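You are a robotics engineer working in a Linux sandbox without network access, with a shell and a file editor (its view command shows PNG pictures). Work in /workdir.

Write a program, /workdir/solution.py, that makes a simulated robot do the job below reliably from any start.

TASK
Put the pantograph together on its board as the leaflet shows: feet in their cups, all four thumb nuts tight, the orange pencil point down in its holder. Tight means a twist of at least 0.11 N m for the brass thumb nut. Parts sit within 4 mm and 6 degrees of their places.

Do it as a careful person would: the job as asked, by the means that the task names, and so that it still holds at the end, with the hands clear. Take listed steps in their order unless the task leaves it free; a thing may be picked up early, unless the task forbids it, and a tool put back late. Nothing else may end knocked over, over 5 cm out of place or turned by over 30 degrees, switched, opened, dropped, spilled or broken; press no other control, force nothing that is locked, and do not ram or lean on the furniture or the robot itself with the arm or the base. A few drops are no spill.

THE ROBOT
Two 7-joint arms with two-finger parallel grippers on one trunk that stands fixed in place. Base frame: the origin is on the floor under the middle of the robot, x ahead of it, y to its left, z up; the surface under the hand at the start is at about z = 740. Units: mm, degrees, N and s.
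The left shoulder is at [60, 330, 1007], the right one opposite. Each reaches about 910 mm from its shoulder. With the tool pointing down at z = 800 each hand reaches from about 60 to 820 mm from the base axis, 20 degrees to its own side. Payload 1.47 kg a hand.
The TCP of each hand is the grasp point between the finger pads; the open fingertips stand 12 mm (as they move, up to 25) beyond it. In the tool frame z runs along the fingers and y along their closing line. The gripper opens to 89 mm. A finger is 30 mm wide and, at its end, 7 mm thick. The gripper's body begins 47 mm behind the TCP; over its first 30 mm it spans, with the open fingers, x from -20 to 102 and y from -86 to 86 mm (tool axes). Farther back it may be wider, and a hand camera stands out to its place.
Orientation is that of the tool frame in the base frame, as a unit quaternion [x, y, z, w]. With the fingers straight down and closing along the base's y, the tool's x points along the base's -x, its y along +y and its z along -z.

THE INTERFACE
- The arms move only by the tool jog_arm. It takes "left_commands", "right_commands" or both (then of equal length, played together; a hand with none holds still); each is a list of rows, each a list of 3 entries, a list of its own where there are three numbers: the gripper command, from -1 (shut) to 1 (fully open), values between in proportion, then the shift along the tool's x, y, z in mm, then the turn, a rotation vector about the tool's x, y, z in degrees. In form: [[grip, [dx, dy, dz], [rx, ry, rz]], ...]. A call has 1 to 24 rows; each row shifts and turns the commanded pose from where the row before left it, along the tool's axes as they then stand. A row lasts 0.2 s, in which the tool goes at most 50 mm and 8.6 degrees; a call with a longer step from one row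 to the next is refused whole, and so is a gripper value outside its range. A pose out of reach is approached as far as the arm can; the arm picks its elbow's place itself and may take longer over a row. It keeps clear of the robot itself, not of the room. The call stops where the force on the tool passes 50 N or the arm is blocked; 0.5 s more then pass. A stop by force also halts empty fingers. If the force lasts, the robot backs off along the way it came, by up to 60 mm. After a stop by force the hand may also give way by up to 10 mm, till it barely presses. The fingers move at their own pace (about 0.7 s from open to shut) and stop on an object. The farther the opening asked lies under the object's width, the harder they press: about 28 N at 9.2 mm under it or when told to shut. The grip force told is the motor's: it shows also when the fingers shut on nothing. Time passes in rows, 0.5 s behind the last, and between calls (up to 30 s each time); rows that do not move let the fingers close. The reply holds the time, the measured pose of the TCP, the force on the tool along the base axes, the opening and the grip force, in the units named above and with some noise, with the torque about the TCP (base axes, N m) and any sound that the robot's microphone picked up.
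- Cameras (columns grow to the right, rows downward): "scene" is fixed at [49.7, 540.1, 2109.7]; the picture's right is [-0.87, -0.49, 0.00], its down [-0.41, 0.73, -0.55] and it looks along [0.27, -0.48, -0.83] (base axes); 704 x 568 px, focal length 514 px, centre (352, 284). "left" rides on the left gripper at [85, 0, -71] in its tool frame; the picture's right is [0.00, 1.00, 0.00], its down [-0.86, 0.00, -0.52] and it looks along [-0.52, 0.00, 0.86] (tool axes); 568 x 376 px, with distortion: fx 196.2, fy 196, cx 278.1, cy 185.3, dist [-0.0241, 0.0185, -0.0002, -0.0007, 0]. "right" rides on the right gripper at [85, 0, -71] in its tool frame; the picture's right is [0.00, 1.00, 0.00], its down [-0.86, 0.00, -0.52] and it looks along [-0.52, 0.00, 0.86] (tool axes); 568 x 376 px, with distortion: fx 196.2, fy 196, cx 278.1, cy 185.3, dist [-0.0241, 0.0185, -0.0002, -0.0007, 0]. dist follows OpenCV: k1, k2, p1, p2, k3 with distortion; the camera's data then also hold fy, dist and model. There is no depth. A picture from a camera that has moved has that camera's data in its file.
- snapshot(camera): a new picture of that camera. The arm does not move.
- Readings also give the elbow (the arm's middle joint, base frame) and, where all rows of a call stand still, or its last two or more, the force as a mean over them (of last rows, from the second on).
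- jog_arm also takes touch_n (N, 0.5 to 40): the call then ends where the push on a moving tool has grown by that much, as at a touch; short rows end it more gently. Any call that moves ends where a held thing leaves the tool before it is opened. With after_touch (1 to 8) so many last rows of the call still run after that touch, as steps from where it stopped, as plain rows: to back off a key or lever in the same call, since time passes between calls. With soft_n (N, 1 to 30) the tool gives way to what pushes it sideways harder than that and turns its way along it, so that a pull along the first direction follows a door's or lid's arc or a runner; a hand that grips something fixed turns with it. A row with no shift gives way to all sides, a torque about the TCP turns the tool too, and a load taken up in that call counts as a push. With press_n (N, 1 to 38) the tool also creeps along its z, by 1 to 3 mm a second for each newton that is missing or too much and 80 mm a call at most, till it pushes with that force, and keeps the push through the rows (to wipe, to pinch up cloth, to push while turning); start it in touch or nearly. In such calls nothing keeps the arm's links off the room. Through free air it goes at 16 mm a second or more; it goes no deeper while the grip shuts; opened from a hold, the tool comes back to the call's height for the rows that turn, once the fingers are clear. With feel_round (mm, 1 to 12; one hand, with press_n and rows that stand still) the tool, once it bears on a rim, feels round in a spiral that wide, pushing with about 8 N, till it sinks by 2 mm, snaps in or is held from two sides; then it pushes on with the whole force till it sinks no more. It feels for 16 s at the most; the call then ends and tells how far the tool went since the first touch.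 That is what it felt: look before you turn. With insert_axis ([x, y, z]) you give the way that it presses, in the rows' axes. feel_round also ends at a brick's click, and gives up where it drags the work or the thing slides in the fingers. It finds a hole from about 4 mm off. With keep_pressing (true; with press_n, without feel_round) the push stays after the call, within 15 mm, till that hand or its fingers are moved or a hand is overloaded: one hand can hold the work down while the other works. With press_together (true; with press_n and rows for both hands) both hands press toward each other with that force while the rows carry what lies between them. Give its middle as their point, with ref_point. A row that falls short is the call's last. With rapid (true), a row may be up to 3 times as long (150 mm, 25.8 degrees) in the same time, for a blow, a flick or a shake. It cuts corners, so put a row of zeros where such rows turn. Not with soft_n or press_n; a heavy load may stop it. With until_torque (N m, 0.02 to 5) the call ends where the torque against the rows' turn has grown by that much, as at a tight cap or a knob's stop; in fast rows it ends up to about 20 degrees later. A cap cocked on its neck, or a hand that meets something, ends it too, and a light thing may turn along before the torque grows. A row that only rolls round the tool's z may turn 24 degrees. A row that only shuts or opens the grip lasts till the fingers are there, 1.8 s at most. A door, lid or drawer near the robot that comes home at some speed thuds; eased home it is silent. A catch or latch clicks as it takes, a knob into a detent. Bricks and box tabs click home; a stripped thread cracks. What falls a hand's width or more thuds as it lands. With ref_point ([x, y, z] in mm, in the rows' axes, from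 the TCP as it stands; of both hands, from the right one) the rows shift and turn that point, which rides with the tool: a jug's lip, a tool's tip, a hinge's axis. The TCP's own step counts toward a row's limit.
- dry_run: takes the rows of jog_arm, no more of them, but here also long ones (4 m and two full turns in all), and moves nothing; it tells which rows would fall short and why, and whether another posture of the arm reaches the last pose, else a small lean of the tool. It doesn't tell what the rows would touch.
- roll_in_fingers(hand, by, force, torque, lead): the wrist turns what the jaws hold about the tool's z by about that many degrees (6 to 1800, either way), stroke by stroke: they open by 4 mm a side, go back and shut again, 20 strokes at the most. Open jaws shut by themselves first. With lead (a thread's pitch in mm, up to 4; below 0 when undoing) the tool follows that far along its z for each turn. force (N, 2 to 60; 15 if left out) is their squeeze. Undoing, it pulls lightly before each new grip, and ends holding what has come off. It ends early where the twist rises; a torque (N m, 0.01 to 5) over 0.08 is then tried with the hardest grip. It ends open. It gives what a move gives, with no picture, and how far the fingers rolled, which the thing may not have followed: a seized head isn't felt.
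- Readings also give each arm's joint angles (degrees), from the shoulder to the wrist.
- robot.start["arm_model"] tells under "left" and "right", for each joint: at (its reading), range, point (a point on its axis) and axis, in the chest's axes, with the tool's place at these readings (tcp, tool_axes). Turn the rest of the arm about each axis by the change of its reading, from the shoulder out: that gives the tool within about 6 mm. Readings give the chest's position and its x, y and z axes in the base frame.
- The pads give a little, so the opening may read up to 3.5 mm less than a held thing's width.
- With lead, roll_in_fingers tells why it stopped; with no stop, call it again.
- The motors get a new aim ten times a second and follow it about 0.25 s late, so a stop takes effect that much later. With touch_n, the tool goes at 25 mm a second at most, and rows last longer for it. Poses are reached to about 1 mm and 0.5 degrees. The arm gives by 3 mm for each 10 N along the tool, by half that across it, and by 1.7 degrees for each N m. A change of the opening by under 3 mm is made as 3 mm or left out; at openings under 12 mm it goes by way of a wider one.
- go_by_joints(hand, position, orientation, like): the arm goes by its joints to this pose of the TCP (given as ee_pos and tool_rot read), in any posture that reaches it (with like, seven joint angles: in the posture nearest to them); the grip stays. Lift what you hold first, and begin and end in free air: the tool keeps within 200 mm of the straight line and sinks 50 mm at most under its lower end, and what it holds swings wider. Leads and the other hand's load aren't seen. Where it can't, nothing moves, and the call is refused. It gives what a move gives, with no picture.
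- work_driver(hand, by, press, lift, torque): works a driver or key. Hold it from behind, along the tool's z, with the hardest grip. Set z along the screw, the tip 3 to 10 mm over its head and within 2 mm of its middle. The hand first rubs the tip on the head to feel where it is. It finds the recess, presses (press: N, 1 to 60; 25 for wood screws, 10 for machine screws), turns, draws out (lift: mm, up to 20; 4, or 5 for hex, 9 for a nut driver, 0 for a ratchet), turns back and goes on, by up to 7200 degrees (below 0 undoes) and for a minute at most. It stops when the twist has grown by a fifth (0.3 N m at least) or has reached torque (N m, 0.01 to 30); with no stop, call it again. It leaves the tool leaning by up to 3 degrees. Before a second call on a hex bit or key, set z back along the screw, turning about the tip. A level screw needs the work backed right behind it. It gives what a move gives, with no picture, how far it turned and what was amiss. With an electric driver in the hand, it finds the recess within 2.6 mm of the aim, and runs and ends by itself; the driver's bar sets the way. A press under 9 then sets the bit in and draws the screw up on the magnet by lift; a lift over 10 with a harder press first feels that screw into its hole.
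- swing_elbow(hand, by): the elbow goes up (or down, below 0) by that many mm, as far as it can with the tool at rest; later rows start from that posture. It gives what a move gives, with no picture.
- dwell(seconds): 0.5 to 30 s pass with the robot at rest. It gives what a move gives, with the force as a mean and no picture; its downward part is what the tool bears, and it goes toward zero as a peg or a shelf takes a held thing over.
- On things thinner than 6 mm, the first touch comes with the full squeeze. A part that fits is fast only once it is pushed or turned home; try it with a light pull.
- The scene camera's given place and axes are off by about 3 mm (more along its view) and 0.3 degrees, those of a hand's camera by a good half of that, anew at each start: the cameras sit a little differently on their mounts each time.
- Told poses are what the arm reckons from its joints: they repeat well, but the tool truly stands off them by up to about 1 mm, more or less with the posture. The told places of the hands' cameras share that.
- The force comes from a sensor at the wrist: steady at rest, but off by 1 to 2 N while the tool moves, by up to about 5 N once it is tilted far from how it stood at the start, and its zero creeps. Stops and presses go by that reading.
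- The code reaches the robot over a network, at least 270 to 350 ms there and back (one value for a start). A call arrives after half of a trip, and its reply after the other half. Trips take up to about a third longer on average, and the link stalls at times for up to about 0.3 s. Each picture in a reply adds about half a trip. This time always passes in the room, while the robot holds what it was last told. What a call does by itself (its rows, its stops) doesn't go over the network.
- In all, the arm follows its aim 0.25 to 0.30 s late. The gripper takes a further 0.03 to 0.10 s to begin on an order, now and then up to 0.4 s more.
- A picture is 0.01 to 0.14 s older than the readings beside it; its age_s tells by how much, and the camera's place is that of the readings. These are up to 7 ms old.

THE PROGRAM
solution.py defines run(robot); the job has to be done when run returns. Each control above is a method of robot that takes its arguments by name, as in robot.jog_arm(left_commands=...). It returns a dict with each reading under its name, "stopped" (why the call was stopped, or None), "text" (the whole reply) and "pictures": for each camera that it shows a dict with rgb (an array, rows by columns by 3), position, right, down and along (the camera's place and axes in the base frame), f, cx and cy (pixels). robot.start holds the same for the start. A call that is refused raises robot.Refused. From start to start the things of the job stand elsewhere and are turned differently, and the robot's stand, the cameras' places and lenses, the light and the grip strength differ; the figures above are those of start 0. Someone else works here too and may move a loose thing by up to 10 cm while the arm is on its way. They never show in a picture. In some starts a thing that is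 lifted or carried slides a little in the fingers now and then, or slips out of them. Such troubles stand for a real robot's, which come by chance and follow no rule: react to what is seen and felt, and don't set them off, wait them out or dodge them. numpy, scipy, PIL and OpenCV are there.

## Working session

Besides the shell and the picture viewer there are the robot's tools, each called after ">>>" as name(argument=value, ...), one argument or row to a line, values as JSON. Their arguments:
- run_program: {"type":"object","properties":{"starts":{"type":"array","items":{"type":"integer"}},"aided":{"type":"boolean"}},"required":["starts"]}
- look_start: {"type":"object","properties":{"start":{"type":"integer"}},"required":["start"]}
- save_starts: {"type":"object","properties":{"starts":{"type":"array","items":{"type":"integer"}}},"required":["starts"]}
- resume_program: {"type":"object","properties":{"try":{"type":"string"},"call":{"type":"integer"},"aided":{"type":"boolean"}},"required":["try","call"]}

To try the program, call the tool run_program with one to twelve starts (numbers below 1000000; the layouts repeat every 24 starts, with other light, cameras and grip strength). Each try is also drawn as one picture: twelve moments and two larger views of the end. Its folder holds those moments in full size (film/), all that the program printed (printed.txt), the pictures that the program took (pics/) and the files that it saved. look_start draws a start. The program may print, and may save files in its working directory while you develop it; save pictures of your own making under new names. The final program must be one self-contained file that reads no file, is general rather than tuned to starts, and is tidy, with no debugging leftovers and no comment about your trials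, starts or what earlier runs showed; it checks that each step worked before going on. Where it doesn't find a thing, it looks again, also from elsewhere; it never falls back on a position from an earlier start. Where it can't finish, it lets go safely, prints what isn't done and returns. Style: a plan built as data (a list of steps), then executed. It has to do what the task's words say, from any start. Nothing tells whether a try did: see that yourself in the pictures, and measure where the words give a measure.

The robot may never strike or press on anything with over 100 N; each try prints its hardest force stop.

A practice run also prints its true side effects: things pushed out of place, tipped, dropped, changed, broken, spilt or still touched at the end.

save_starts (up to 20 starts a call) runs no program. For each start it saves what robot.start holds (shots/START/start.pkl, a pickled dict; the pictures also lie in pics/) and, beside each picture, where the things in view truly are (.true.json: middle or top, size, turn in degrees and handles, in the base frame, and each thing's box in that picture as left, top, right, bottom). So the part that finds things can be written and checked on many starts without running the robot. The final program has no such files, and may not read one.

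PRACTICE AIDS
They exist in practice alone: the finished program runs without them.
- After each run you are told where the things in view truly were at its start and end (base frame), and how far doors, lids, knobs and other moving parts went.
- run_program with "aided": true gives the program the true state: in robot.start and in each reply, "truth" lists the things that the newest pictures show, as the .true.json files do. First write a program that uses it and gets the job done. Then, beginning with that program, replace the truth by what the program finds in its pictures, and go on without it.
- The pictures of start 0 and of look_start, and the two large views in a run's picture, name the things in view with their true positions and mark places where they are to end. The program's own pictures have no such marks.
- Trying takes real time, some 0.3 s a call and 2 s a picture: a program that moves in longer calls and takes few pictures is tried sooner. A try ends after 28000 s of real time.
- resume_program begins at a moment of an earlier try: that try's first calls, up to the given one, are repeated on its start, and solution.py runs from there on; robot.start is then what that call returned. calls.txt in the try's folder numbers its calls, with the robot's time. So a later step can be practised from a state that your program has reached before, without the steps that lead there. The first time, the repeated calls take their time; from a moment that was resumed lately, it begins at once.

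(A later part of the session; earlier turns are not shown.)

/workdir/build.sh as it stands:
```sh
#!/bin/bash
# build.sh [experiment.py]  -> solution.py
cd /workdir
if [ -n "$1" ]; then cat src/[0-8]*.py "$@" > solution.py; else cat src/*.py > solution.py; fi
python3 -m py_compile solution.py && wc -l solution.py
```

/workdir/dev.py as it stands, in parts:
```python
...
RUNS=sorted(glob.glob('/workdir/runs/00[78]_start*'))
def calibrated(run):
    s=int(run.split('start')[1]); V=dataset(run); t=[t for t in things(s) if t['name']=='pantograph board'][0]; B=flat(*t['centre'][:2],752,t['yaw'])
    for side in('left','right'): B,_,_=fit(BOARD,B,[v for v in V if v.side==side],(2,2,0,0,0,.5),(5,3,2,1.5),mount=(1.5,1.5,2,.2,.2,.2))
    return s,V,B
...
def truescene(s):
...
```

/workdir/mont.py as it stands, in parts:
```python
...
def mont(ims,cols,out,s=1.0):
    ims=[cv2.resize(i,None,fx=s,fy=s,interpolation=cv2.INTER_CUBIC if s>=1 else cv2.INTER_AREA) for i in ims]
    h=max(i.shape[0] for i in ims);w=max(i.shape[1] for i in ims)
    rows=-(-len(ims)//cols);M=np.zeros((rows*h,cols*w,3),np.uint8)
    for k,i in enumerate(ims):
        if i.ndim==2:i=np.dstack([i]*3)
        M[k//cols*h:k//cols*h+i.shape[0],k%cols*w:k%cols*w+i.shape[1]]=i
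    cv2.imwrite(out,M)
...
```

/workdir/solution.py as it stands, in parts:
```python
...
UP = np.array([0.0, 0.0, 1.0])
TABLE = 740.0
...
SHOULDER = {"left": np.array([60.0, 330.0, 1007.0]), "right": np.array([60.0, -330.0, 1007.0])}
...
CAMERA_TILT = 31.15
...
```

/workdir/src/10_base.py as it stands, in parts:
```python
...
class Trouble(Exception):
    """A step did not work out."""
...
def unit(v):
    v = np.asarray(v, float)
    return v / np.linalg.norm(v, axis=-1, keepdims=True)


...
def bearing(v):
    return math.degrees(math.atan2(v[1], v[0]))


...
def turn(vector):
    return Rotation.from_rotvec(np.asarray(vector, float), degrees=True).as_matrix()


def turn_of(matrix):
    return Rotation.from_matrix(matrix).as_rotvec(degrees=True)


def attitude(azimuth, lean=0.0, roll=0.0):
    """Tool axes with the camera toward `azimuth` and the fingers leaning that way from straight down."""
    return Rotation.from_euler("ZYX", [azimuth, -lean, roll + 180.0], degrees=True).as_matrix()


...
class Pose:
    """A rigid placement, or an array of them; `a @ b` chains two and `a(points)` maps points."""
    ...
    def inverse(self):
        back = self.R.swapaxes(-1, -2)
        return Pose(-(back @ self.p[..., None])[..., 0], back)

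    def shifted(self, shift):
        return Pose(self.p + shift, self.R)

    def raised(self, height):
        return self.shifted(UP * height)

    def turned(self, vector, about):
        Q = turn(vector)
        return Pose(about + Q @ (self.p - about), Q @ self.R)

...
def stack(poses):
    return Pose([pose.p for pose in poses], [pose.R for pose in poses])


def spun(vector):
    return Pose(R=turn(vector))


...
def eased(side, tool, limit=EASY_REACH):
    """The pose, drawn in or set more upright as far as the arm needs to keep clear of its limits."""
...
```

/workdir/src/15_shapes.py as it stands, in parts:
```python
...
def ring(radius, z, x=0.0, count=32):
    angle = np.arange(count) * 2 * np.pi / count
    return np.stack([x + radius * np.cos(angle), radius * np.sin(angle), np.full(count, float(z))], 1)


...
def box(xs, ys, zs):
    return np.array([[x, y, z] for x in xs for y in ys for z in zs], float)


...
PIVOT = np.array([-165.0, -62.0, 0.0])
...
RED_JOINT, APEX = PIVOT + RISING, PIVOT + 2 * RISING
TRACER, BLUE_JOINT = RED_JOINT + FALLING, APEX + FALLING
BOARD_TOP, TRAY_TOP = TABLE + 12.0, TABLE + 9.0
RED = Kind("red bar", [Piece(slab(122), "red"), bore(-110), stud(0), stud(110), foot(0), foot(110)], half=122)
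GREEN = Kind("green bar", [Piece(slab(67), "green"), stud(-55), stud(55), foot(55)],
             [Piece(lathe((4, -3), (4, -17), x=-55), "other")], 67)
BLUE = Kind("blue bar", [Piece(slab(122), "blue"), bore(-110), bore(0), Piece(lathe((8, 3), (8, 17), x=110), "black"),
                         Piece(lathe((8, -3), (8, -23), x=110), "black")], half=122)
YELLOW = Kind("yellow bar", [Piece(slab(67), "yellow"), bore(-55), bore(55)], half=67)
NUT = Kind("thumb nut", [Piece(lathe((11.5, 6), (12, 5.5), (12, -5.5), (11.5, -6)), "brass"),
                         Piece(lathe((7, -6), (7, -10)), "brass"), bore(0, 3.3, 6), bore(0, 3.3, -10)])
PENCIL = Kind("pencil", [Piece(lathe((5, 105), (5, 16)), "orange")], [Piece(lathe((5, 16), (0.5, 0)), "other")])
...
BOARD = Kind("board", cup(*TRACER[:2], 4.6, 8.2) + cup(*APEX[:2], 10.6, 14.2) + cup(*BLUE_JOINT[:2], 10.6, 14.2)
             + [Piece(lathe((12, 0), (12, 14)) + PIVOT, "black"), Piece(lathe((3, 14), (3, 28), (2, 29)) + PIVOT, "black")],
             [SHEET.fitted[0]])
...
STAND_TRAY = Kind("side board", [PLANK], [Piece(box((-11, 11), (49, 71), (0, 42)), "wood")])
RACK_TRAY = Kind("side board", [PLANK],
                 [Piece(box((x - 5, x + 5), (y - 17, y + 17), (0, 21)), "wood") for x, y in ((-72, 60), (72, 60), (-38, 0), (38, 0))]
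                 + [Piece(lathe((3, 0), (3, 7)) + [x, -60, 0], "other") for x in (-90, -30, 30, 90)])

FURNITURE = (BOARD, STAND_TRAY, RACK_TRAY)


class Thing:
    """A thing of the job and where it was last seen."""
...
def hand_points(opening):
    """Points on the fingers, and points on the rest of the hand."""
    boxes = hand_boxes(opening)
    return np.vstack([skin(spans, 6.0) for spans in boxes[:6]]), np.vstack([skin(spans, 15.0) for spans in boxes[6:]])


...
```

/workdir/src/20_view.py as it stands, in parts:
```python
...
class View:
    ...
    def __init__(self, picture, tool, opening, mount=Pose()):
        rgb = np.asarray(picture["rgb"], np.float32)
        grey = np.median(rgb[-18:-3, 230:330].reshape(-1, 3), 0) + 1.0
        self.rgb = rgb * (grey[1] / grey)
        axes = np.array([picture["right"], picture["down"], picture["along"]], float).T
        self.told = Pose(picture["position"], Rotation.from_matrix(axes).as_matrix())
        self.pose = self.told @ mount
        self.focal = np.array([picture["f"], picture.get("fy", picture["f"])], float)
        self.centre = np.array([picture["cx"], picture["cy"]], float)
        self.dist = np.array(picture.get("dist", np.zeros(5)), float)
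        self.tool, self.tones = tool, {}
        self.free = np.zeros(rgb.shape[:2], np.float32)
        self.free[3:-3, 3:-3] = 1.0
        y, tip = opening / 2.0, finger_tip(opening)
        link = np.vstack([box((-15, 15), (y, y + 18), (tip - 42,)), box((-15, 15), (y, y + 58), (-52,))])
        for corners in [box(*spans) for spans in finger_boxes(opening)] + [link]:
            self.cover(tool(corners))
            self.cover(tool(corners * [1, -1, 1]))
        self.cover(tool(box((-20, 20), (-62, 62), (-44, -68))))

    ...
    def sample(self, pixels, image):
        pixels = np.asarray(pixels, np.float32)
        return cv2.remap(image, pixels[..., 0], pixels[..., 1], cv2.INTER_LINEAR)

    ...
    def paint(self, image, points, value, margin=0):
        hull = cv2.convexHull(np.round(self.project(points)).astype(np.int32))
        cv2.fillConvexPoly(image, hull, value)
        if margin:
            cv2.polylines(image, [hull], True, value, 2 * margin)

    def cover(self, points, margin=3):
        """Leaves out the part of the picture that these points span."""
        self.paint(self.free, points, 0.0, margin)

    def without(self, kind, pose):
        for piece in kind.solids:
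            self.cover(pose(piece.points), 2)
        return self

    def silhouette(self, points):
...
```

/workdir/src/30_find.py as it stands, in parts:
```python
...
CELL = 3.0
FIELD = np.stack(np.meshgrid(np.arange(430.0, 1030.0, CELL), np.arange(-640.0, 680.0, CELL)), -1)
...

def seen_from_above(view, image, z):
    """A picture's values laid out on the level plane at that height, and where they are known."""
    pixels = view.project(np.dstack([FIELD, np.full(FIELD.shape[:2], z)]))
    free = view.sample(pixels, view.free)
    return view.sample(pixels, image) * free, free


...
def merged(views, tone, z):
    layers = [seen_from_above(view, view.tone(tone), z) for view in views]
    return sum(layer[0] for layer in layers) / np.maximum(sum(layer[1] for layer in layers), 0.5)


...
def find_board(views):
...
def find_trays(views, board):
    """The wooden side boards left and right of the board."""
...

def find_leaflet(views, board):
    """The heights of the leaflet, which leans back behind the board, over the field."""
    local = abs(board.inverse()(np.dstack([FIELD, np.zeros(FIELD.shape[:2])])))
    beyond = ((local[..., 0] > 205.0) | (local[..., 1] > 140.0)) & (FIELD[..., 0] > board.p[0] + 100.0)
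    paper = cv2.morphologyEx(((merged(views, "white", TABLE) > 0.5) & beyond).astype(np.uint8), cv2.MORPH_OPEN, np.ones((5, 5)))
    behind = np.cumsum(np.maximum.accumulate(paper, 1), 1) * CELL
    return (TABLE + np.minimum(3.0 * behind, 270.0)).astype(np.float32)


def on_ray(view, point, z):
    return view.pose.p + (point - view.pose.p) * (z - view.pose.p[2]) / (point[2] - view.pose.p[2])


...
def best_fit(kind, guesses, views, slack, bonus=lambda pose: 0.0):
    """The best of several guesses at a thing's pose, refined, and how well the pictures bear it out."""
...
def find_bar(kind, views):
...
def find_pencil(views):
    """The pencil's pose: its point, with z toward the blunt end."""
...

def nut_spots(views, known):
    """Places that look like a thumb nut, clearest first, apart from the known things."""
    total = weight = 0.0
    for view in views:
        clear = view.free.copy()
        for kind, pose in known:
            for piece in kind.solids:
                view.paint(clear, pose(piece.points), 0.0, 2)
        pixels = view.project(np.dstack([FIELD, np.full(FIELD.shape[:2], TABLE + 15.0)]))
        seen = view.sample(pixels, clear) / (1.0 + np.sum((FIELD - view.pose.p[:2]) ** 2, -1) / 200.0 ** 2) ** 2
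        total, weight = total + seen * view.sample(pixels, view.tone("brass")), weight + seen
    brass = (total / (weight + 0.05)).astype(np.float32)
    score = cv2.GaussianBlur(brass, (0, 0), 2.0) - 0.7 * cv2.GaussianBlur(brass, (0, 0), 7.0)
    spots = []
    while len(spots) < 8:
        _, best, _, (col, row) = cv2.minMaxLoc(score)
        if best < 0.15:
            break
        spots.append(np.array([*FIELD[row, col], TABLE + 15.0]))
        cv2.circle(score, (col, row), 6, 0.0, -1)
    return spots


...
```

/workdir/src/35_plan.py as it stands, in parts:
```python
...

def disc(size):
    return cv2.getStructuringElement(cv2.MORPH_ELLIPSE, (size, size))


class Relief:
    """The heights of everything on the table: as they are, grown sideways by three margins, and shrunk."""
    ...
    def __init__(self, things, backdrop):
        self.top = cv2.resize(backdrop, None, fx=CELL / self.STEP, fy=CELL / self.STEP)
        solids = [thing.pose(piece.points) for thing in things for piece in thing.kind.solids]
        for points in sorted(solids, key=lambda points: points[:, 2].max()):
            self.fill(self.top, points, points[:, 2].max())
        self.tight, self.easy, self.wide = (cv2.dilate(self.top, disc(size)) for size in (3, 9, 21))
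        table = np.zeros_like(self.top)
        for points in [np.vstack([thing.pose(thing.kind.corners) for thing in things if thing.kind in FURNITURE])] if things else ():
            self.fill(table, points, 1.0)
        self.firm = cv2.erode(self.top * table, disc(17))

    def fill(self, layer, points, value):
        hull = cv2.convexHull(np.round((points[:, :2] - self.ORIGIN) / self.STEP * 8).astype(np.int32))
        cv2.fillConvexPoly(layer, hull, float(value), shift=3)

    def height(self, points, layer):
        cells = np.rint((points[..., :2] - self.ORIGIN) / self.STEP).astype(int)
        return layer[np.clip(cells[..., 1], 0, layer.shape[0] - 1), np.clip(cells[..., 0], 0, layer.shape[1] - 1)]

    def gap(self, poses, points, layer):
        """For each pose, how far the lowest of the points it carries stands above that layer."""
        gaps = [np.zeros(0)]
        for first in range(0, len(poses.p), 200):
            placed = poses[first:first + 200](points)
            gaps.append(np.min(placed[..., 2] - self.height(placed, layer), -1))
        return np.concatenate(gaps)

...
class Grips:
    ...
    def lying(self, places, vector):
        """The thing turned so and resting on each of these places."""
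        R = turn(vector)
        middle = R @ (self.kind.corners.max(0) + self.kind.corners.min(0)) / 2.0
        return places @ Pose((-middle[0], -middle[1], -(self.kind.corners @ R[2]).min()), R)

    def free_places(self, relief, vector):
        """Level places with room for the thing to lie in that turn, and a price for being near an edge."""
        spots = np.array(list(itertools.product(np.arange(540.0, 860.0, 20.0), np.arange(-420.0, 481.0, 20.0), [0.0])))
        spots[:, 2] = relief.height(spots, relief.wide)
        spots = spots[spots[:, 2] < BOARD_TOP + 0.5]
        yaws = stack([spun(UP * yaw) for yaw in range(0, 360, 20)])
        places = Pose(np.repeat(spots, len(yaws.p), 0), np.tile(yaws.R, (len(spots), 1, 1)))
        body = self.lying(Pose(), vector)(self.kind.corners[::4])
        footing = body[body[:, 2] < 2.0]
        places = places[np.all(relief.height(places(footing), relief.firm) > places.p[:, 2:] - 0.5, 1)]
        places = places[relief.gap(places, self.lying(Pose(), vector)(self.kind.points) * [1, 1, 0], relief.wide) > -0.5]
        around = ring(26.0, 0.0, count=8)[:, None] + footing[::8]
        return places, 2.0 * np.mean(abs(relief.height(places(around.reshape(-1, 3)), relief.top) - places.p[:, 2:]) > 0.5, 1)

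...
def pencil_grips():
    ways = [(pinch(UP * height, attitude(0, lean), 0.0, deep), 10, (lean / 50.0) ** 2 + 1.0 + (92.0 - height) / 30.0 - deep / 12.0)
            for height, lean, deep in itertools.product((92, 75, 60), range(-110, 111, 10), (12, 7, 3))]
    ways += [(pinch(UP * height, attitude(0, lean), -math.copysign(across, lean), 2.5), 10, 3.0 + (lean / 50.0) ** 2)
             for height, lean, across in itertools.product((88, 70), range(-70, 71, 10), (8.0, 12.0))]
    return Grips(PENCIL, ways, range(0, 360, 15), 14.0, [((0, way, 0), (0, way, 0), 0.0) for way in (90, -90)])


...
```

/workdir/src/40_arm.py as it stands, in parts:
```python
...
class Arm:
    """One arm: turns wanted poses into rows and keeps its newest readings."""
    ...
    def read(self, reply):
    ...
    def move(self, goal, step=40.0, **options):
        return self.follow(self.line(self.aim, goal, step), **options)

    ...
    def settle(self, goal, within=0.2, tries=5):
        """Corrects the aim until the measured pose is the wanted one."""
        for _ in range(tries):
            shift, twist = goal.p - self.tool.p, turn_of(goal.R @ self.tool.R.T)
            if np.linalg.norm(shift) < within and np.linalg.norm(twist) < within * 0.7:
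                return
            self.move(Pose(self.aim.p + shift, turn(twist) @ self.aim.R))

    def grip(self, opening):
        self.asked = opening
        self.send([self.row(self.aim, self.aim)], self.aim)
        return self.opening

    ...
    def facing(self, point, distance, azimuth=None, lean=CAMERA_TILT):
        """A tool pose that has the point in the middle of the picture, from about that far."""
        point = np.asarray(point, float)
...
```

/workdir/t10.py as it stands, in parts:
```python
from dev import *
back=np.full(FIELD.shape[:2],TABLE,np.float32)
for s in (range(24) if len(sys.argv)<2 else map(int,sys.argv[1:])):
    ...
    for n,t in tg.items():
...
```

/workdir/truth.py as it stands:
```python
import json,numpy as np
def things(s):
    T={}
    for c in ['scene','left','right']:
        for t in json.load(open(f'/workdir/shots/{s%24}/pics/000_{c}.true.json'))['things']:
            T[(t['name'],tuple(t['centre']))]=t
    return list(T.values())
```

```bash
cd /workdir; python3 - <<'E'
s=open('src/30_find.py').read()
a=s.index('def find_leaflet'); b=s.index('def on_ray')
s=s[:a]+'''def find_backdrop(views, board):
    """Heights over the field: the table, a little less past its edges, and the leaflet leaning back behind the board."""
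    local = abs(board.inverse()(np.dstack([FIELD, np.zeros(FIELD.shape[:2])])))
    outside = np.maximum(local[..., 0] - 190.0, local[..., 1] - 125.0)
    colour = np.dstack([sum(seen_from_above(view, view.rgb[..., k].copy(), TABLE)[0] for view in views) for k in range(3)])
    hue = colour / (colour.sum(-1, keepdims=True) + 1.0)
    usual = np.median(hue[(outside > 6.0) & (outside < 30.0)], 0)
    table = cv2.morphologyEx((np.linalg.norm(hue - usual, axis=-1) < 0.035).astype(np.uint8), cv2.MORPH_OPEN, disc(7))
    cv2.fillConvexPoly(table, cv2.convexHull(cv2.findNonZero(table | (outside < 0.0))), 1)
    paper = (merged(views, "white", TABLE) > 0.5) & (outside > 15.0) & (FIELD[..., 0] > board.p[0] + 100.0)
    behind = np.cumsum(np.maximum.accumulate(cv2.morphologyEx(paper.astype(np.uint8), cv2.MORPH_OPEN, disc(5)), 1), 1) * CELL
    return (TABLE - 1.0 + table + np.minimum(3.0 * behind, 270.0)).astype(np.float32)


'''+s[b:]
s=s.replace('def seen_from_above','''def disc(size):
    return cv2.getStructuringElement(cv2.MORPH_ELLIPSE, (size, size))


def seen_from_above''',1)
open('src/30_find.py','w').write(s)
s=open('src/35_plan.py').read()
s=s.replace('''def disc(size):
    return cv2.getStructuringElement(cv2.MORPH_ELLIPSE, (size, size))


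''','')
a=s.index('        table = np.zeros_like'); b=s.index('    def height')
s=s[:a]+'''        self.firm = cv2.erode(self.top, disc(13))

'''+s[b:]
s=s.replace('''            self.fill(self.top, points, points[:, 2].max())
''','''            hull = cv2.convexHull(np.round((points[:, :2] - self.ORIGIN) / self.STEP * 8).astype(np.int32))
            cv2.fillConvexPoly(self.top, hull, float(points[:, 2].max()), shift=3)
''')
s=s.replace("spots = spots[spots[:, 2] < BOARD_TOP + 0.5]","spots = spots[(spots[:, 2] > TABLE - 0.1) & (spots[:, 2] < BOARD_TOP + 0.1)]")
s=s.replace("np.arange(540.0, 860.0, 20.0), np.arange(-420.0, 481.0, 20.0)","np.arange(530.0, 860.0, 12.0), np.arange(-420.0, 481.0, 20.0)").replace("range(0, 360, 20)","range(0, 360, 10)")
s=s.replace('''        body = self.lying(Pose(), vector)(self.kind.corners[::4])
        footing = body[body[:, 2] < 2.0]
''','''        body = self.lying(Pose(), vector)(self.kind.corners)
        footing = body[body[:, 2] < 1.5] * [1, 1, 0]
        footing = footing[np.unique(np.argmax(footing @ ring(1.0, 0.0, count=8).T, 0))]
''').replace("relief.gap(places, self.lying(Pose(), vector)(self.kind.points) * [1, 1, 0], relief.wide) > -0.5]","relief.gap(places, self.lying(Pose(), vector)(self.kind.points), relief.easy) > -3.0]")
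s=s.replace("spots[:, 2] = relief.height(spots, relief.wide)","spots[:, 2] = relief.height(spots, relief.top)")
s=s.replace("+ footing[::8]","+ footing").replace("-math.copysign(across, lean)","math.copysign(across, lean)")
s=s.replace("places = places[np.all(relief.height(places(footing), relief.firm) > places.p[:, 2:] - 0.5, 1)]","""for layer in (relief.firm, relief.easy):
            places = places[np.all(abs(relief.height(places(footing), layer) - places.p[:, 2:]) < 0.5, 1)]""")
open('src/35_plan.py','w').write(s)
s=open('src/15_shapes.py').read()
s=s.replace('FURNITURE = (BOARD, STAND_TRAY, RACK_TRAY)\n\n\n','')
open('src/15_shapes.py','w').write(s)
E
sed -i 's/^back=np.full(FIELD.shape\[:2\],TABLE,np.float32)/back=(TABLE-(FIELD[...,0]<520)+np.clip(FIELD[...,0]-900,0,90)*3*(abs(FIELD[...,1]-150)<170)).astype(np.float32)/' t10.py
cat > t3.py <<'E'
from dev import *
ims=[]
for run in RUNS[:12]:
    s,V,B=calibrated(run); S=[v for v in V if v.tag=='survey']
    bk=find_backdrop(S,B); T=truescene(s); r=Relief(list(T.values()),bk)
    im=cv2.applyColorMap(np.clip((r.top-739)**.5*28,0,255).astype(np.uint8),cv2.COLORMAP_TURBO)
    ims.append(np.ascontiguousarray(im.transpose(1,0,2)[::-1,::-1]))
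mont(ims,3,'v/a.png',.6)
E
python3 t3.py;  timeout 500 python3 t10.py
```

```text
 0 |b inf (best 1.8) relay 2.7 r [566  20 754] -80 t5 |y 5.7 (best 0.0) relay 4.4 r [650  20 755] 80 t0 2.4s
 1 |r inf (best 0.4) relay 0.9 l [638   0 769] 60 t0 1.8s
 2 |b inf (best 0.3) relay 1.2 r [650 -20 766] 110 t5 1.6s
 3 |b inf (best 0.8) relay 2.4 r [566 -40 754] -80 t5 1.4s
 4 |b inf (best 0.1) relay 0.6 r [626 -40 766] 110 t5 1.5s
 5 |g 7.5 (best 0.0) relay 0.3 l [638   0 769] 80 t0 |b inf (best 1.1) relay 2.2 r [ 554 -140  754] -90 t5 2.0s
 6 |b inf (best 0.4) relay 71.2 r [697  22 768] 30 t125 1.8s
 7 |g inf (best 0.0) relay 0.3 l [614  20 769] -110 t0 1.8s
 8 |g inf (best 0.0) relay 0.3 l [650  20 769] 60 t0 |b 10.0 (best 0.4) relay 0.9 r [638   0 766] 110 t5 1.8s
 9 |r inf (best 1.9) relay 4.2 l [686 120 769] -130 t0 |y 9.1 (best 0.0) relay 4.4 r [638 -60 743] 170 t0 2.2s
10 |b inf (best 0.4) relay 1.7 r [554  20 754] -90 t5 1.5s
11 |g inf (best 0.0) relay 0.2 l [638   0 769] 50 t0 |b inf (best 0.0) relay 0.9 r [650   0 766] -120 t5 2.6s
12 |b inf (best 0.1) relay 0.8 r [602  20 766] 100 t5 1.7s
13 1.3s
14 |b 14.1 (best 0.1) relay 2.4 r [614 -20 766] 130 t5 1.9s
15 1.5s
16 |b inf (best 1.0) relay 1.7 r [554 -60 754] 90 t5 |y 5.2 (best 0.0) relay 4.5 r [614  40 755] 80 t0 2.9s
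17 |b 13.5 (best 0.0) relay 0.5 r [590 -40 766] 110 t5 2.3s
18 1.5s
19 |r inf (best 0.5) relay 1.1 l [638   0 769] -100 t0 |y inf (best 0.2) relay 6.2 r [566 -60 755] 120 t0 4.2s
20 |b inf (best 0.3) relay 1.1 r [614   0 766] 100 t5 2.0s
21 |g inf (best 0.0) relay 0.5 l [638 100 757] 50 t0 |p inf (best 0.6) relay 12.4 l [599 172 745] -100 t90 2.4s
22 |g inf (best 0.0) relay 0.2 l [638   0 769] 60 t0 1.8s
23 |b inf (best 0.0) relay 0.6 r [566  60 766] 100 t5 2.1s
```

View /workdir/v/a.png

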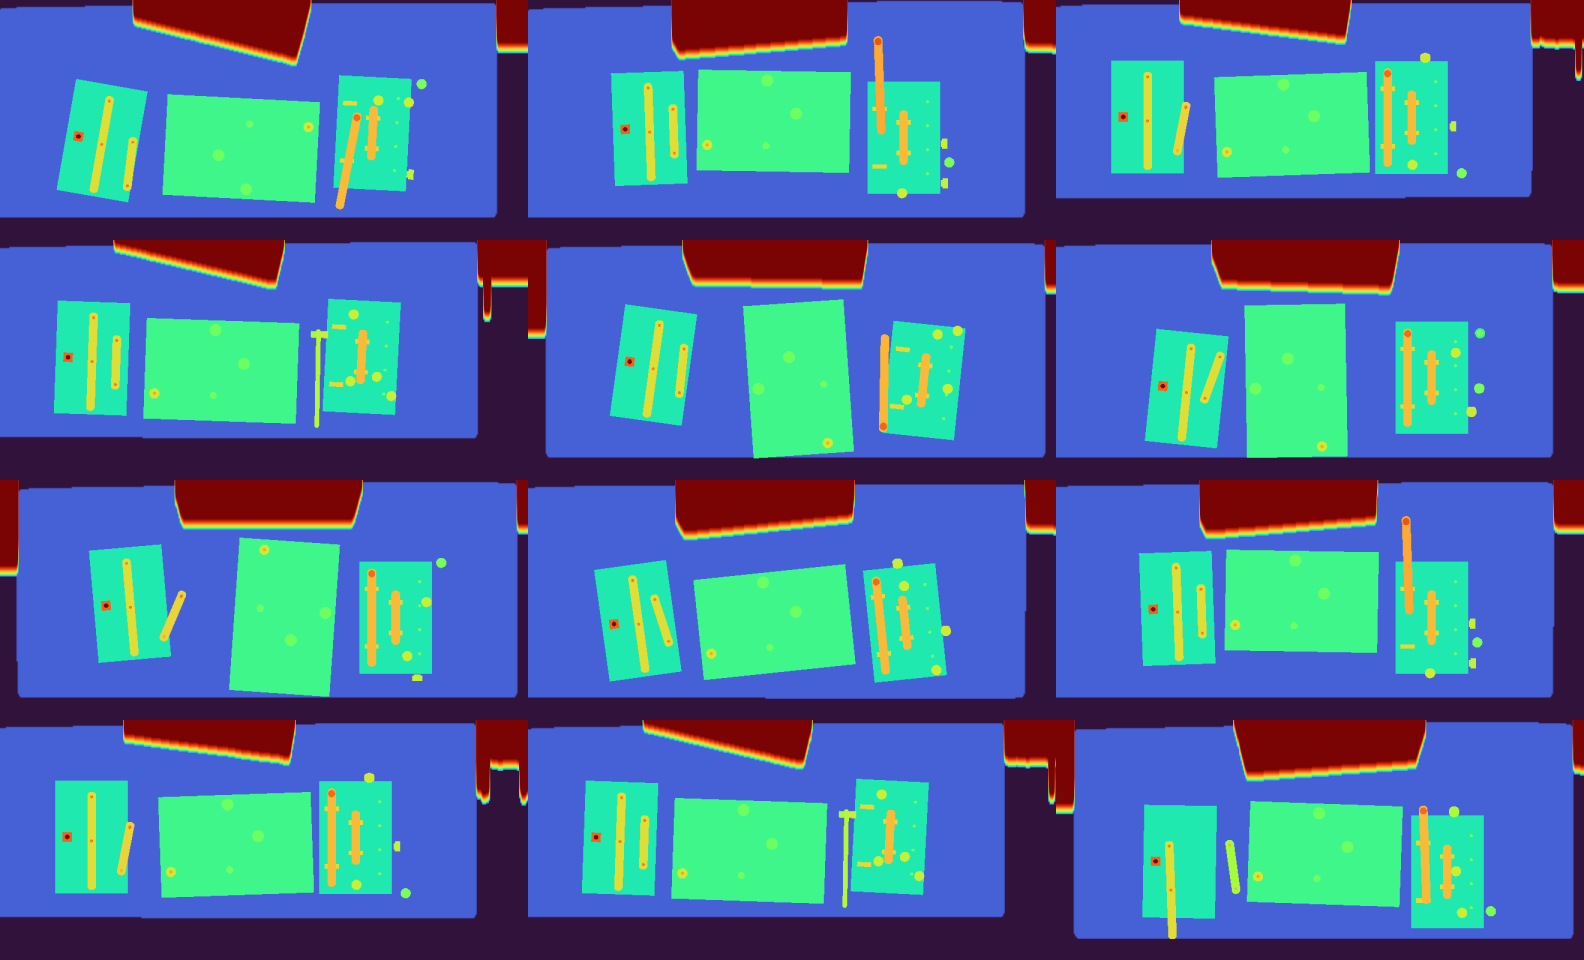

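```bash
cd /workdir; python3 - <<'E'
s=open('src/20_view.py').read()
s=s.replace('''    def without(self, kind, pose):
        for piece in kind.solids:
            self.cover(pose(piece.points), 2)
        return self
''','''    def without(self, things):
        """The picture with these things left out."""
        view = copy.copy(self)
        view.free = self.free.copy()
        for thing in things:
            for piece in thing.kind.solids:
                view.cover(thing.pose(piece.points), 2)
        return view

    def from_tool(self):
        """The picture as placed in the tool's frame."""
        view = copy.copy(self)
        view.pose = self.tool.inverse() @ self.pose
        return view
''')
s=s.replace('''        self.told = Pose(picture["position"], Rotation.from_matrix(axes).as_matrix())
        self.pose = self.told @ mount
''','''        self.pose = Pose(picture["position"], Rotation.from_matrix(axes).as_matrix()) @ mount
''')
open('src/20_view.py','w').write(s)
s=open('src/30_find.py').read()
s=s.replace('''        clear = view.free.copy()
        for kind, pose in known:
            for piece in kind.solids:
                view.paint(clear, pose(piece.points), 0.0, 2)
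''','').replace("view.sample(pixels, clear)","view.sample(pixels, view.free)").replace("def nut_spots(views, known):","def nut_spots(views):").replace("clearest first, apart from the known things.","clearest first.")
open('src/30_find.py','w').write(s)
E
cat > src/50_bench.py <<'E'


# ---------------------------------------------------------------- looking and handling

SURVEY = {"left": ((580, 420), (720, 400), (720, 130), (580, 110)),
          "right": ((570, -120), (720, -100), (730, -340), (570, -360))}


def pad_way(tool):
    """The way out of a grip: as near to straight up as the plane of the pads allows."""
    return unit(UP - tool.R[:, 1] * tool.R[2, 1])


def levelled(pose, pitch_limit, roll_limit):
    """The pose without such small tilts as a resting thing does not have."""
    yaw, pitch, roll = Rotation.from_matrix(pose.R).as_euler("ZYX", degrees=True)
    angles = [yaw, pitch * (abs(pitch) > pitch_limit), roll * (abs(roll) > roll_limit)]
    return Pose(pose.p, Rotation.from_euler("ZYX", angles, degrees=True).as_matrix())


class Bench:
    """The two arms, and what is known of the things on the table."""

    def __init__(self, robot):
        self.arms = {side: Arm(robot, side) for side in SHOULDER}
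        self.parked = set()
        self.backdrop = np.full(FIELD.shape[:2], TABLE + 140.0, np.float32)
        self.board, self.trays, self.nuts = Thing(BOARD), [], []
        self.parts = {kind: Thing(kind) for kind in (RED, GREEN, BLUE, YELLOW, PENCIL)}
        self.chance = np.random.default_rng(0)

    def movables(self, *but):
        return [thing for thing in [*self.parts.values(), *self.nuts] if thing.pose and thing not in but]

    def relief(self, *but):
        return Relief([self.board] * bool(self.board.pose) + self.trays + self.movables(*but), self.backdrop)

    def park(self, side):
        if side not in self.parked:
            rest = Pose((480.0, SHOULDER[side][1] * 1.3, 960.0), attitude(0.0, 10.0))
            self.arms[side].travel(rest, self.relief())
            self.parked.add(side)

    def arm(self, side):
        """That arm, with the other one out of its way."""
        self.park("left" if side == "right" else "right")
        self.parked.discard(side)
        return self.arms[side]

    def nearer(self, point):
        """The hand to look at a point with: the one at work, unless the other is much nearer."""
        return min(SHOULDER, key=lambda side: np.linalg.norm(point - SHOULDER[side]) + 60.0 * (side in self.parked))

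    def look_from(self, side, point, stands):
        """Pictures of a point, each from a distance, a turn off the arm's own direction and a lean."""
        arm, relief, views = self.arm(side), self.relief(), []
        if arm.asked < 89.0:
            arm.grip(89.0)
        for distance, swing, lean in stands:
            tool = arm.facing(point, distance, bearing(point - SHOULDER[side]) + swing, lean)
            lack = 15.0 - relief.gap(stack([tool]), np.vstack(hand_points(89)), relief.wide)[0]
            arm.travel(eased(side, tool.raised(max(0.0, lack))), relief)
            views.append(arm.look())
        return views

    def sweep(self):
        """Pictures of the whole table, by hand."""
        return {side: [self.look_from(side, np.array([x, y, TABLE]), [(310.0, -bearing([x, y] - SHOULDER[side][:2]), CAMERA_TILT)])[0]
                       for x, y in stops] for side, stops in SURVEY.items()}

    def survey(self):
        """Finds the board, gauges each camera's seat on it, and finds all the rest."""
        for side in SHOULDER:
            self.park(side)
        pictures = self.sweep()
        views = pictures["left"] + pictures["right"]
        board = find_board(views)
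        if board is None:
            raise Trouble("the board is not to be seen")
        for side in ("right", "left"):
            own = pictures[side] + self.look_from(side, board([-30, 0, 0]), [(230, 70, 20), (230, 0, 25), (230, -70, 20)])
            board, _, seat = fit(BOARD, board, own, (3, 3, 0.3, 0, 0, 1), (6, 4, 3, 2, 1.5), (2, 2, 3, 0.25, 0.25, 0.25))
            self.arms[side].mount = self.arms[side].mount @ seat
        self.board.pose = board
        self.trays = find_trays(views, board)
        for kind, thing in self.parts.items():
            thing.pose = find_pencil(views) if kind is PENCIL else find_bar(kind, views)
        self.backdrop = find_backdrop(views, board)
        self.nuts = [Thing(NUT, Pose(spot)) for spot in self.loose_nut_spots(views)]

    def loose_nut_spots(self, views):
        others = [thing for thing in self.movables() if thing.kind is not NUT]
        stand = self.trays[0].pose([0.0, 60.0, 0.0])
        return [spot for spot in nut_spots([view.without(others) for view in views]) if np.linalg.norm(spot - stand) > 30.0]

    def locate(self, thing):
        """Finds a bar or the pencil anew: where it was last seen, else anywhere on the table."""
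        def find(views):
            return find_pencil(views) if thing.kind is PENCIL else find_bar(thing.kind, views)

        for _ in range(3):
            if thing.pose:
                middle = thing.pose(thing.kind.corners).mean(0)
                views = self.look_from(self.nearer(middle), middle, [(210, 50, 15), (210, -50, 15)])
                found = find(views)
                if found and np.linalg.norm(found.p - thing.pose.p) < 40.0:
                    thing.pose = found if thing.kind is PENCIL else levelled(found, 2.0, 10.0)
                    return views
                thing.pose = found
            if not thing.pose:
                thing.pose = find(sum(self.sweep().values(), []))
        raise Trouble(f"the {thing.kind.name} is not to be found")

    def pick(self, thing, side, number, tool, views):
        """Takes a thing with that grip; gives its pose in the tool's frame."""
        arm, grips, kind = self.arm(side), GRIPS[thing.kind], thing.kind
        arm.grip(grips.openings[number])
        arm.travel(tool.shifted(40.0 * pad_way(tool)), self.relief())
        others = self.movables(thing)
        close = arm.look().without(others)
        if fit(kind, thing.pose, [close], (2, 2, 1, 1, 1, 1))[1] < 0.4:
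            raise Trouble(f"the {kind.name} is no longer where it was")
        pose, _ = fit(kind, thing.pose, [close] * 2 + [view.without(others) for view in views], (2, 2, 1, 0, 0.3, 1 * (kind.half > 0)))
        tool = pose @ thing.pose.inverse() @ tool
        thing.pose = pose
        above = tool.shifted(28.0 * pad_way(tool))
        arm.move(above)
        arm.settle(above, 0.5)
        if not arm.move(arm.aim.shifted(tool.p - above.p), 5.0, touch_n=4.0) and np.linalg.norm(arm.tool.p - tool.p) > 1.5:
            raise Trouble(f"something is in the way of the fingers at the {kind.name}")
        arm.settle(tool, 0.5, 2)
        held = arm.tool.inverse() @ pose
        if abs(arm.grip(0.0) - grips.widths[number]) > 2.0:
            raise Trouble(f"the fingers did not close on the {kind.name} as they should")
        if not arm.move(arm.aim.raised(24.0), 6.0):
            raise Trouble(f"the {kind.name} did not come up: {arm.reply['stopped']}")
        return self.in_hand(arm, thing, squared(kind, held), [arm.look()])

    def in_hand(self, arm, thing, held, views):
        """The pose of the held thing in the tool's frame, as pictures show it."""
        views = [view.from_tool() for view in views]
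        free = np.array([1, 0.2, 1, 0.2, 1, 0.1]) if abs(held.R[1, 1]) > 0.7 else np.array([1, 1, 0.2, 0.2, 0.1, 1])
        pose, support = fit(thing.kind, held, views, free * [3, 1, 0.7, 1, 1, 1], (4, 3, 2, 1.5, 1.5))
        if support < 0.7:
            guesses = [held @ Pose([shift, 0, 0]) for shift in (0, -8, 8)] + [held.turned([0, angle, 0], np.array([0, 0, 18.0])) for angle in (-8, 8)]
            other, better = best_fit(thing.kind, guesses, views, free * [8, 3, 5, 3, 8, 5])
            if better > support + 0.05:
                pose, support = other, better
        thing.pose = arm.tool @ pose
        if support < 0.35 or arm.opening < 3.0:
            raise Trouble(f"the {thing.kind.name} is not in the fingers")
        return pose

    def carry(self, arm, thing, held, pose):
        try:
            arm.travel(pose @ held.inverse(), self.relief(thing), [held(thing.kind.points)])
        finally:
            thing.pose = arm.tool @ held

    def let_go(self, arm, opening):
        arm.grip(opening)
        arm.move(arm.aim.shifted(30.0 * pad_way(arm.tool)), 10.0, touch_n=8.0)

    def put_down(self, arm, thing, held, pose, opening):
        self.carry(arm, thing, held, pose.raised(14.0))
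        held = self.in_hand(arm, thing, held, [arm.look()])
        tool = pose @ held.inverse()
        arm.move(tool.raised(8.0))
        arm.move(tool.raised(-1.0), 1.5, touch_n=2.5)
        thing.pose = arm.tool @ held
        self.let_go(arm, opening)

    def fetch(self, thing, wanted, doubt):
        """Gets a thing into a hand with one of the wanted grips, putting it down for a new grip if need be.

        Gives the arm, the grip's number and the thing's pose in the tool's frame. The more `doubt`,
        the more the choice strays from the grip that looks best.
        """
        grips = GRIPS[thing.kind]
        for _ in range(5):
            views = self.locate(thing)
            relief = self.relief(thing)
            costs, tools = {}, {}
            for side in SHOULDER:
                costs[side], tools[side] = grips.costs(side, thing.pose, relief)
                costs[side] += doubt * self.chance.random(len(grips.prices))
            cost, side = min(((costs[side] + wanted[side]).min(), side) for side in SHOULDER)
            number, place = (costs[side] + wanted[side]).argmin(), None
            if cost > RELAY_PRICE:
                relay = grips.relay(relief, costs, wanted)
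                if relay[0] + RELAY_PRICE < cost:
                    cost, side, number, place = relay
            if not np.isfinite(cost):
                raise Trouble(f"no hand can get a useful grip on the {thing.kind.name}")
            held = self.pick(thing, side, number, tools[side][number], views)
            if place is None:
                return self.arms[side], number, held
            twin = grips.twins[np.argmax(np.einsum("nij,ij->n", (held @ grips.twins).R, grips.tools[number].R.T))]
            self.put_down(self.arms[side], thing, held @ twin, place, grips.openings[number])
        raise Trouble(f"the {thing.kind.name} does not come to lie as it should")

    def recover(self):
        """Sets down whatever a hand holds and lifts it clear."""
        for side, arm in self.arms.items():
            if side not in self.parked:
                if arm.asked < 1.0 and arm.opening > 3.0:
                    arm.move(arm.aim.raised(TABLE + 20.0 - arm.aim.p[2]), 4.0, touch_n=3.0)
                self.let_go(arm, max(arm.asked, arm.opening + 14.0))


RELAY_PRICE = 5.0


def squared(kind, held):
    """A thing's pose in the tool's frame once the pads have centred it and turned it parallel to them."""
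    if kind.half:
        axis = held.R[:, 1 + np.argmax(abs(held.R[1, 1:]))]
        goal = np.array([0.0, np.sign(axis[1]), 0.0])
    else:
        axis = held.R[:, 2]
        goal = unit(axis * [1.0, 0.0, 1.0])
    return Pose(held.p * [1.0, 0.0, 1.0], turn(np.degrees(np.cross(axis, goal))) @ held.R)
E
cat > src/60_bars.py <<'E'


# ---------------------------------------------------------------- the bars

def spanning(first, second, offset=0.0):
    """The pose of a level bar with two of its points over these; `offset` is their middle along it."""
    return Pose((first + second) / 2.0, turn(UP * bearing(second - first))) @ Pose([-offset, 0.0, 0.0])


def bar_place(bench, kind):
    """Where a bar belongs, going by what it is to rest on."""
    board, red, green = bench.board.pose, bench.parts[RED].pose, bench.parts[GREEN].pose
    if kind is RED:
        place = spanning(board(PIVOT), board(APEX))
    elif kind is GREEN:
        place = spanning(board(TRACER), board(BLUE_JOINT))
    elif kind is BLUE:
        place = spanning(red([110, 0, 0]), green([55, 0, 0]), -55.0)
    else:
        place = spanning(green([-55, 0, 0]), red([0, 0, 0]))
    return place.raised(board.p[2] + (17.0 if kind in (RED, GREEN) else 23.0) - place.p[2])


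def misfit(kind, pose, place):
    """How far the worse end of a bar is from its place: sideways, and in height."""
    ends = box((12.0 - kind.half, kind.half - 12.0), (0,), (0,))
    way = -1 if kind is YELLOW and pose.R[:, 0] @ place.R[:, 0] < 0 else 1
    miss = pose(ends)[::way] - place(ends)
    return np.linalg.norm(miss[:, :2], axis=1).max(), abs(miss[:, 2]).max()


def refresh(bench, views, hiding):
    """Fits the board, and the lower bars if they are on it, to new pictures."""
    lower = [bench.parts[kind] for kind in (RED, GREEN) if bench.parts[kind] in bench.fitted]
    for thing in [bench.board] + lower:
        shown = [view.without(hiding(view) + bench.movables(thing, *hiding.but)) for view in views]


def seat_bar(bench, kind, doubt):
    thing, grips = bench.parts[kind], GRIPS[kind]
    relief = bench.relief(thing)
    place = bar_place(bench, kind)
    options = {side: grips.costs(side, place, relief) for side in SHOULDER}
    arm, number, held = bench.fetch(thing, {side: cost + grips.prices for side, (cost, _) in options.items()}, doubt)
    if (options[arm.side][1][number] @ held).R[:, 0] @ place.R[:, 0] < 0:
        held = held @ spun(UP * 180.0)
    supports = [bench.board] if kind in (RED, GREEN) else [bench.parts[RED], bench.parts[GREEN]]
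    travel = 15.0 if kind is RED else 3.0 if kind is GREEN else 18.0
    views = []
    for aside in (-30.0, 30.0):
        bench.carry(arm, thing, held, (place @ Pose([0.0, aside, 0.0])).raised(travel + 25.0))
        views.append(arm.look())
    held = bench.in_hand(arm, thing, held, views)
    for support in supports:
        hiding = [other for other in bench.movables(thing) if other not in supports]
        shown = [view.without(hiding + [Thing(kind, view.tool @ held)]) for view in views]
        support.pose, _ = fit(support.kind, support.pose, shown, (1, 1, 0, 0, 0, 0.3), (3, 2, 1.5, 1.5))
    place = bar_place(bench, kind)
    tool = place @ held.inverse()
    arm.move(tool.raised(travel + 25.0))
    arm.move(tool.raised(travel + 3.0), 6.0)
    arm.settle(tool.raised(travel + 3.0))
    arm.look()
    arm.move(arm.aim.raised(-travel - 4.0), 1.5, touch_n=3.0)
    note("seat", kind.name, arm.reply["stopped"], arm.tool.p - tool.p, arm.force, arm.torque)
    arm.look()
    thing.pose = arm.tool @ held
    bench.let_go(arm, grips.openings[number])
    views = bench.look_from(arm.side, place.p, [(190, 50, 15), (190, -50, 15)])
    thing.pose, support = fit(kind, thing.pose, views, (3, 3, 3, 3, 3, 2))
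    note("after", kind.name, support, misfit(kind, thing.pose, place), place.inverse()(thing.pose(box((12.0 - kind.half, kind.half - 12.0), (0,), (0,)))).ravel(), thing.pose.tilt)
E
cat > dbg.py <<'E'


import time, pickle, traceback
np.set_printoptions(precision=2, suppress=True, linewidth=250)
LOG = open('log.txt', 'a', buffering=1); T0 = time.time(); STATE = dict(calls=0, clock=0, pics=2)
def short(x):
    if isinstance(x, Pose): return f'<{x.p.round(1)} y{x.yaw:.1f} t{x.tilt:.1f}>' if x.p.ndim == 1 else '<poses>'
    if isinstance(x, (float, np.floating)): return f'{x:.2f}'
    if isinstance(x, (tuple, list)): return '(' + ' '.join(map(short, x)) + ')' if len(x) < 7 else '[..]'
    if isinstance(x, Thing): return x.kind.name
    if isinstance(x, Kind): return x.name
    if isinstance(x, Arm): return x.side
    if isinstance(x, np.ndarray): return str(x) if x.size < 13 else '[.]'
    return str(x) if isinstance(x, (str, int, bool, type(None), np.integer, np.bool_, np.str_)) else '.'
def note(*a): print(f'[{time.time()-T0:.0f}s c{STATE["calls"]} p{STATE["pics"]}]', *map(short, a), file=LOG)
def traced(owner, name, args=True):
    f = getattr(owner, name) if owner else globals()[name]
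    def g(*a, **k):
        try: r = f(*a, **k)
        except Trouble as e: note(name, 'TROUBLE', str(e)); raise
        note(name, *(a[1 if owner else 0:] if args else ()), '->', r); return r
    setattr(owner, name, g) if owner else globals().__setitem__(name, g)
_read = Arm.read
def read(self, reply):
    _read(self, reply); STATE['clock'] = reply.get('clock')
    if reply.get('stopped') and 'touch' not in str(reply['stopped']): note('STOP', self.side, reply['stopped'][:200])
    if 'sound' in reply['text'].lower() or 'heard' in reply['text'].lower(): note('SOUND', [l for l in reply['text'].splitlines() if 'sound' in l.lower() or 'heard' in l.lower()])
    if abs(self.joints[4]) > 100 or self.joints[5] < 3 or abs(self.joints[6]) > 170: note('JOINTS', self.side, self.joints.round())
Arm.read = read
VIEWS = []
_look = Arm.look
def look(self):
    v = _look(self); STATE['pics'] += 1; v.n = STATE['pics']
    VIEWS.append(dict(n=v.n, side=self.side, tool=(self.tool.p, self.tool.R), opening=self.opening, mount=(self.mount.p, self.mount.R))); pickle.dump(VIEWS, open('views.pkl', 'wb')); return v
Arm.look = look
FITS = []
_fit = fit
def fit(kind, pose, views, slack, *a, **k):
    r = _fit(kind, pose, views, slack, *a, **k)
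    import sys
    who = sys._getframe(1).f_code.co_name
    if who not in ('best_fit', '<listcomp>', 'find_board', 'find_trays'):
        note('  fit', who, kind, [v.n for v in views][:6], 's', r[1], r[0], 'd', (pose.inverse() @ r[0]).p, turn_of(pose.R.T @ r[0].R))
    return r
class Counting:
    def __init__(self, robot): self._r = robot
    def __getattr__(self, n):
        f = getattr(self._r, n)
        if n in ('start', 'Refused'): return f
        def g(*a, **k):
            STATE['calls'] += 1; return f(*a, **k)
        return g
for n in ('pick', 'in_hand', 'put_down', 'locate'): traced(Bench, n)
traced(Grips, 'relay', False)
for n in ('find_bar', 'find_pencil', 'find_nut', 'nut_spots'): traced(None, n)
E
cat > x2.py <<'E'

def run(robot):
    bench=Bench(Counting(robot)); bench.survey(); note('mounts',*[(a.mount.p,turn_of(a.mount.R)) for a in bench.arms.values()],bench.board.pose)
    try:
        for kind in (RED,GREEN,BLUE,YELLOW): seat_bar(bench,kind,0.0)
    except Trouble as e: print(e)
    pickle.dump(({k.name:(t.pose.p,t.pose.R) for k,t in bench.parts.items()}),open('state.pkl','wb'))
E
./build.sh dbg.py x2.py
```

```text
1346 solution.py
```

>>> run_program(
  starts=[13],
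)

```text
start 13: the program ran to its end; ended at 93 s after 39 calls; force stops 0; side effects: none; picture: runs/011_start13/film.png
truly, at the start (base frame, mm): pantograph board middle [695.0, -43.0, 760.0], turned -94.0 degrees; red pantograph bar middle [711.0, 321.0, 768.0], turned 14.0 degrees; green pantograph bar middle [725.0, 263.0, 768.0], turned 14.0 degrees; blue pantograph bar middle [682.0, -296.0, 770.0], turned 1.0 degrees; yellow pantograph bar middle [683.0, -356.0, 773.0], turned 1.0 degrees; jumbo pencil middle [706.0, 382.0, 801.0], turned -76.0 degrees; brass thumb nut middle [607.0, -445.0, 757.0], turned -25.0 degrees; brass thumb nut middle [778.0, -393.0, 757.0], turned -157.0 degrees; brass thumb nut middle [600.0, -394.0, 757.0], turned -54.0 degrees; brass thumb nut middle [834.0, -413.0, 752.0], turned -92.0 degrees; upper bar board middle [683.0, -356.0, 755.0], turned -89.0 degrees
truly, at the end (base frame, mm): pantograph board middle [695.0, -43.0, 760.0], turned -94.0 degrees; red pantograph bar middle [741.0, 318.0, 768.0], turned 14.0 degrees; green pantograph bar middle [725.0, 263.0, 768.0], turned 14.0 degrees; blue pantograph bar middle [682.0, -296.0, 770.0], turned 1.0 degrees; yellow pantograph bar middle [683.0, -356.0, 773.0], turned 1.0 degrees; jumbo pencil middle [706.0, 382.0, 801.0], turned -76.0 degrees; brass thumb nut middle [607.0, -445.0, 757.0], turned -25.0 degrees; brass thumb nut middle [778.0, -393.0, 757.0], turned -157.0 degrees; brass thumb nut middle [600.0, -394.0, 757.0], turned -54.0 degrees; lower bar board middle [711.0, 321.0, 765.0], turned -76.0 degrees; upper bar board middle [683.0, -356.0, 755.0], turned -89.0 degrees
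the red bar is no longer where it was
```

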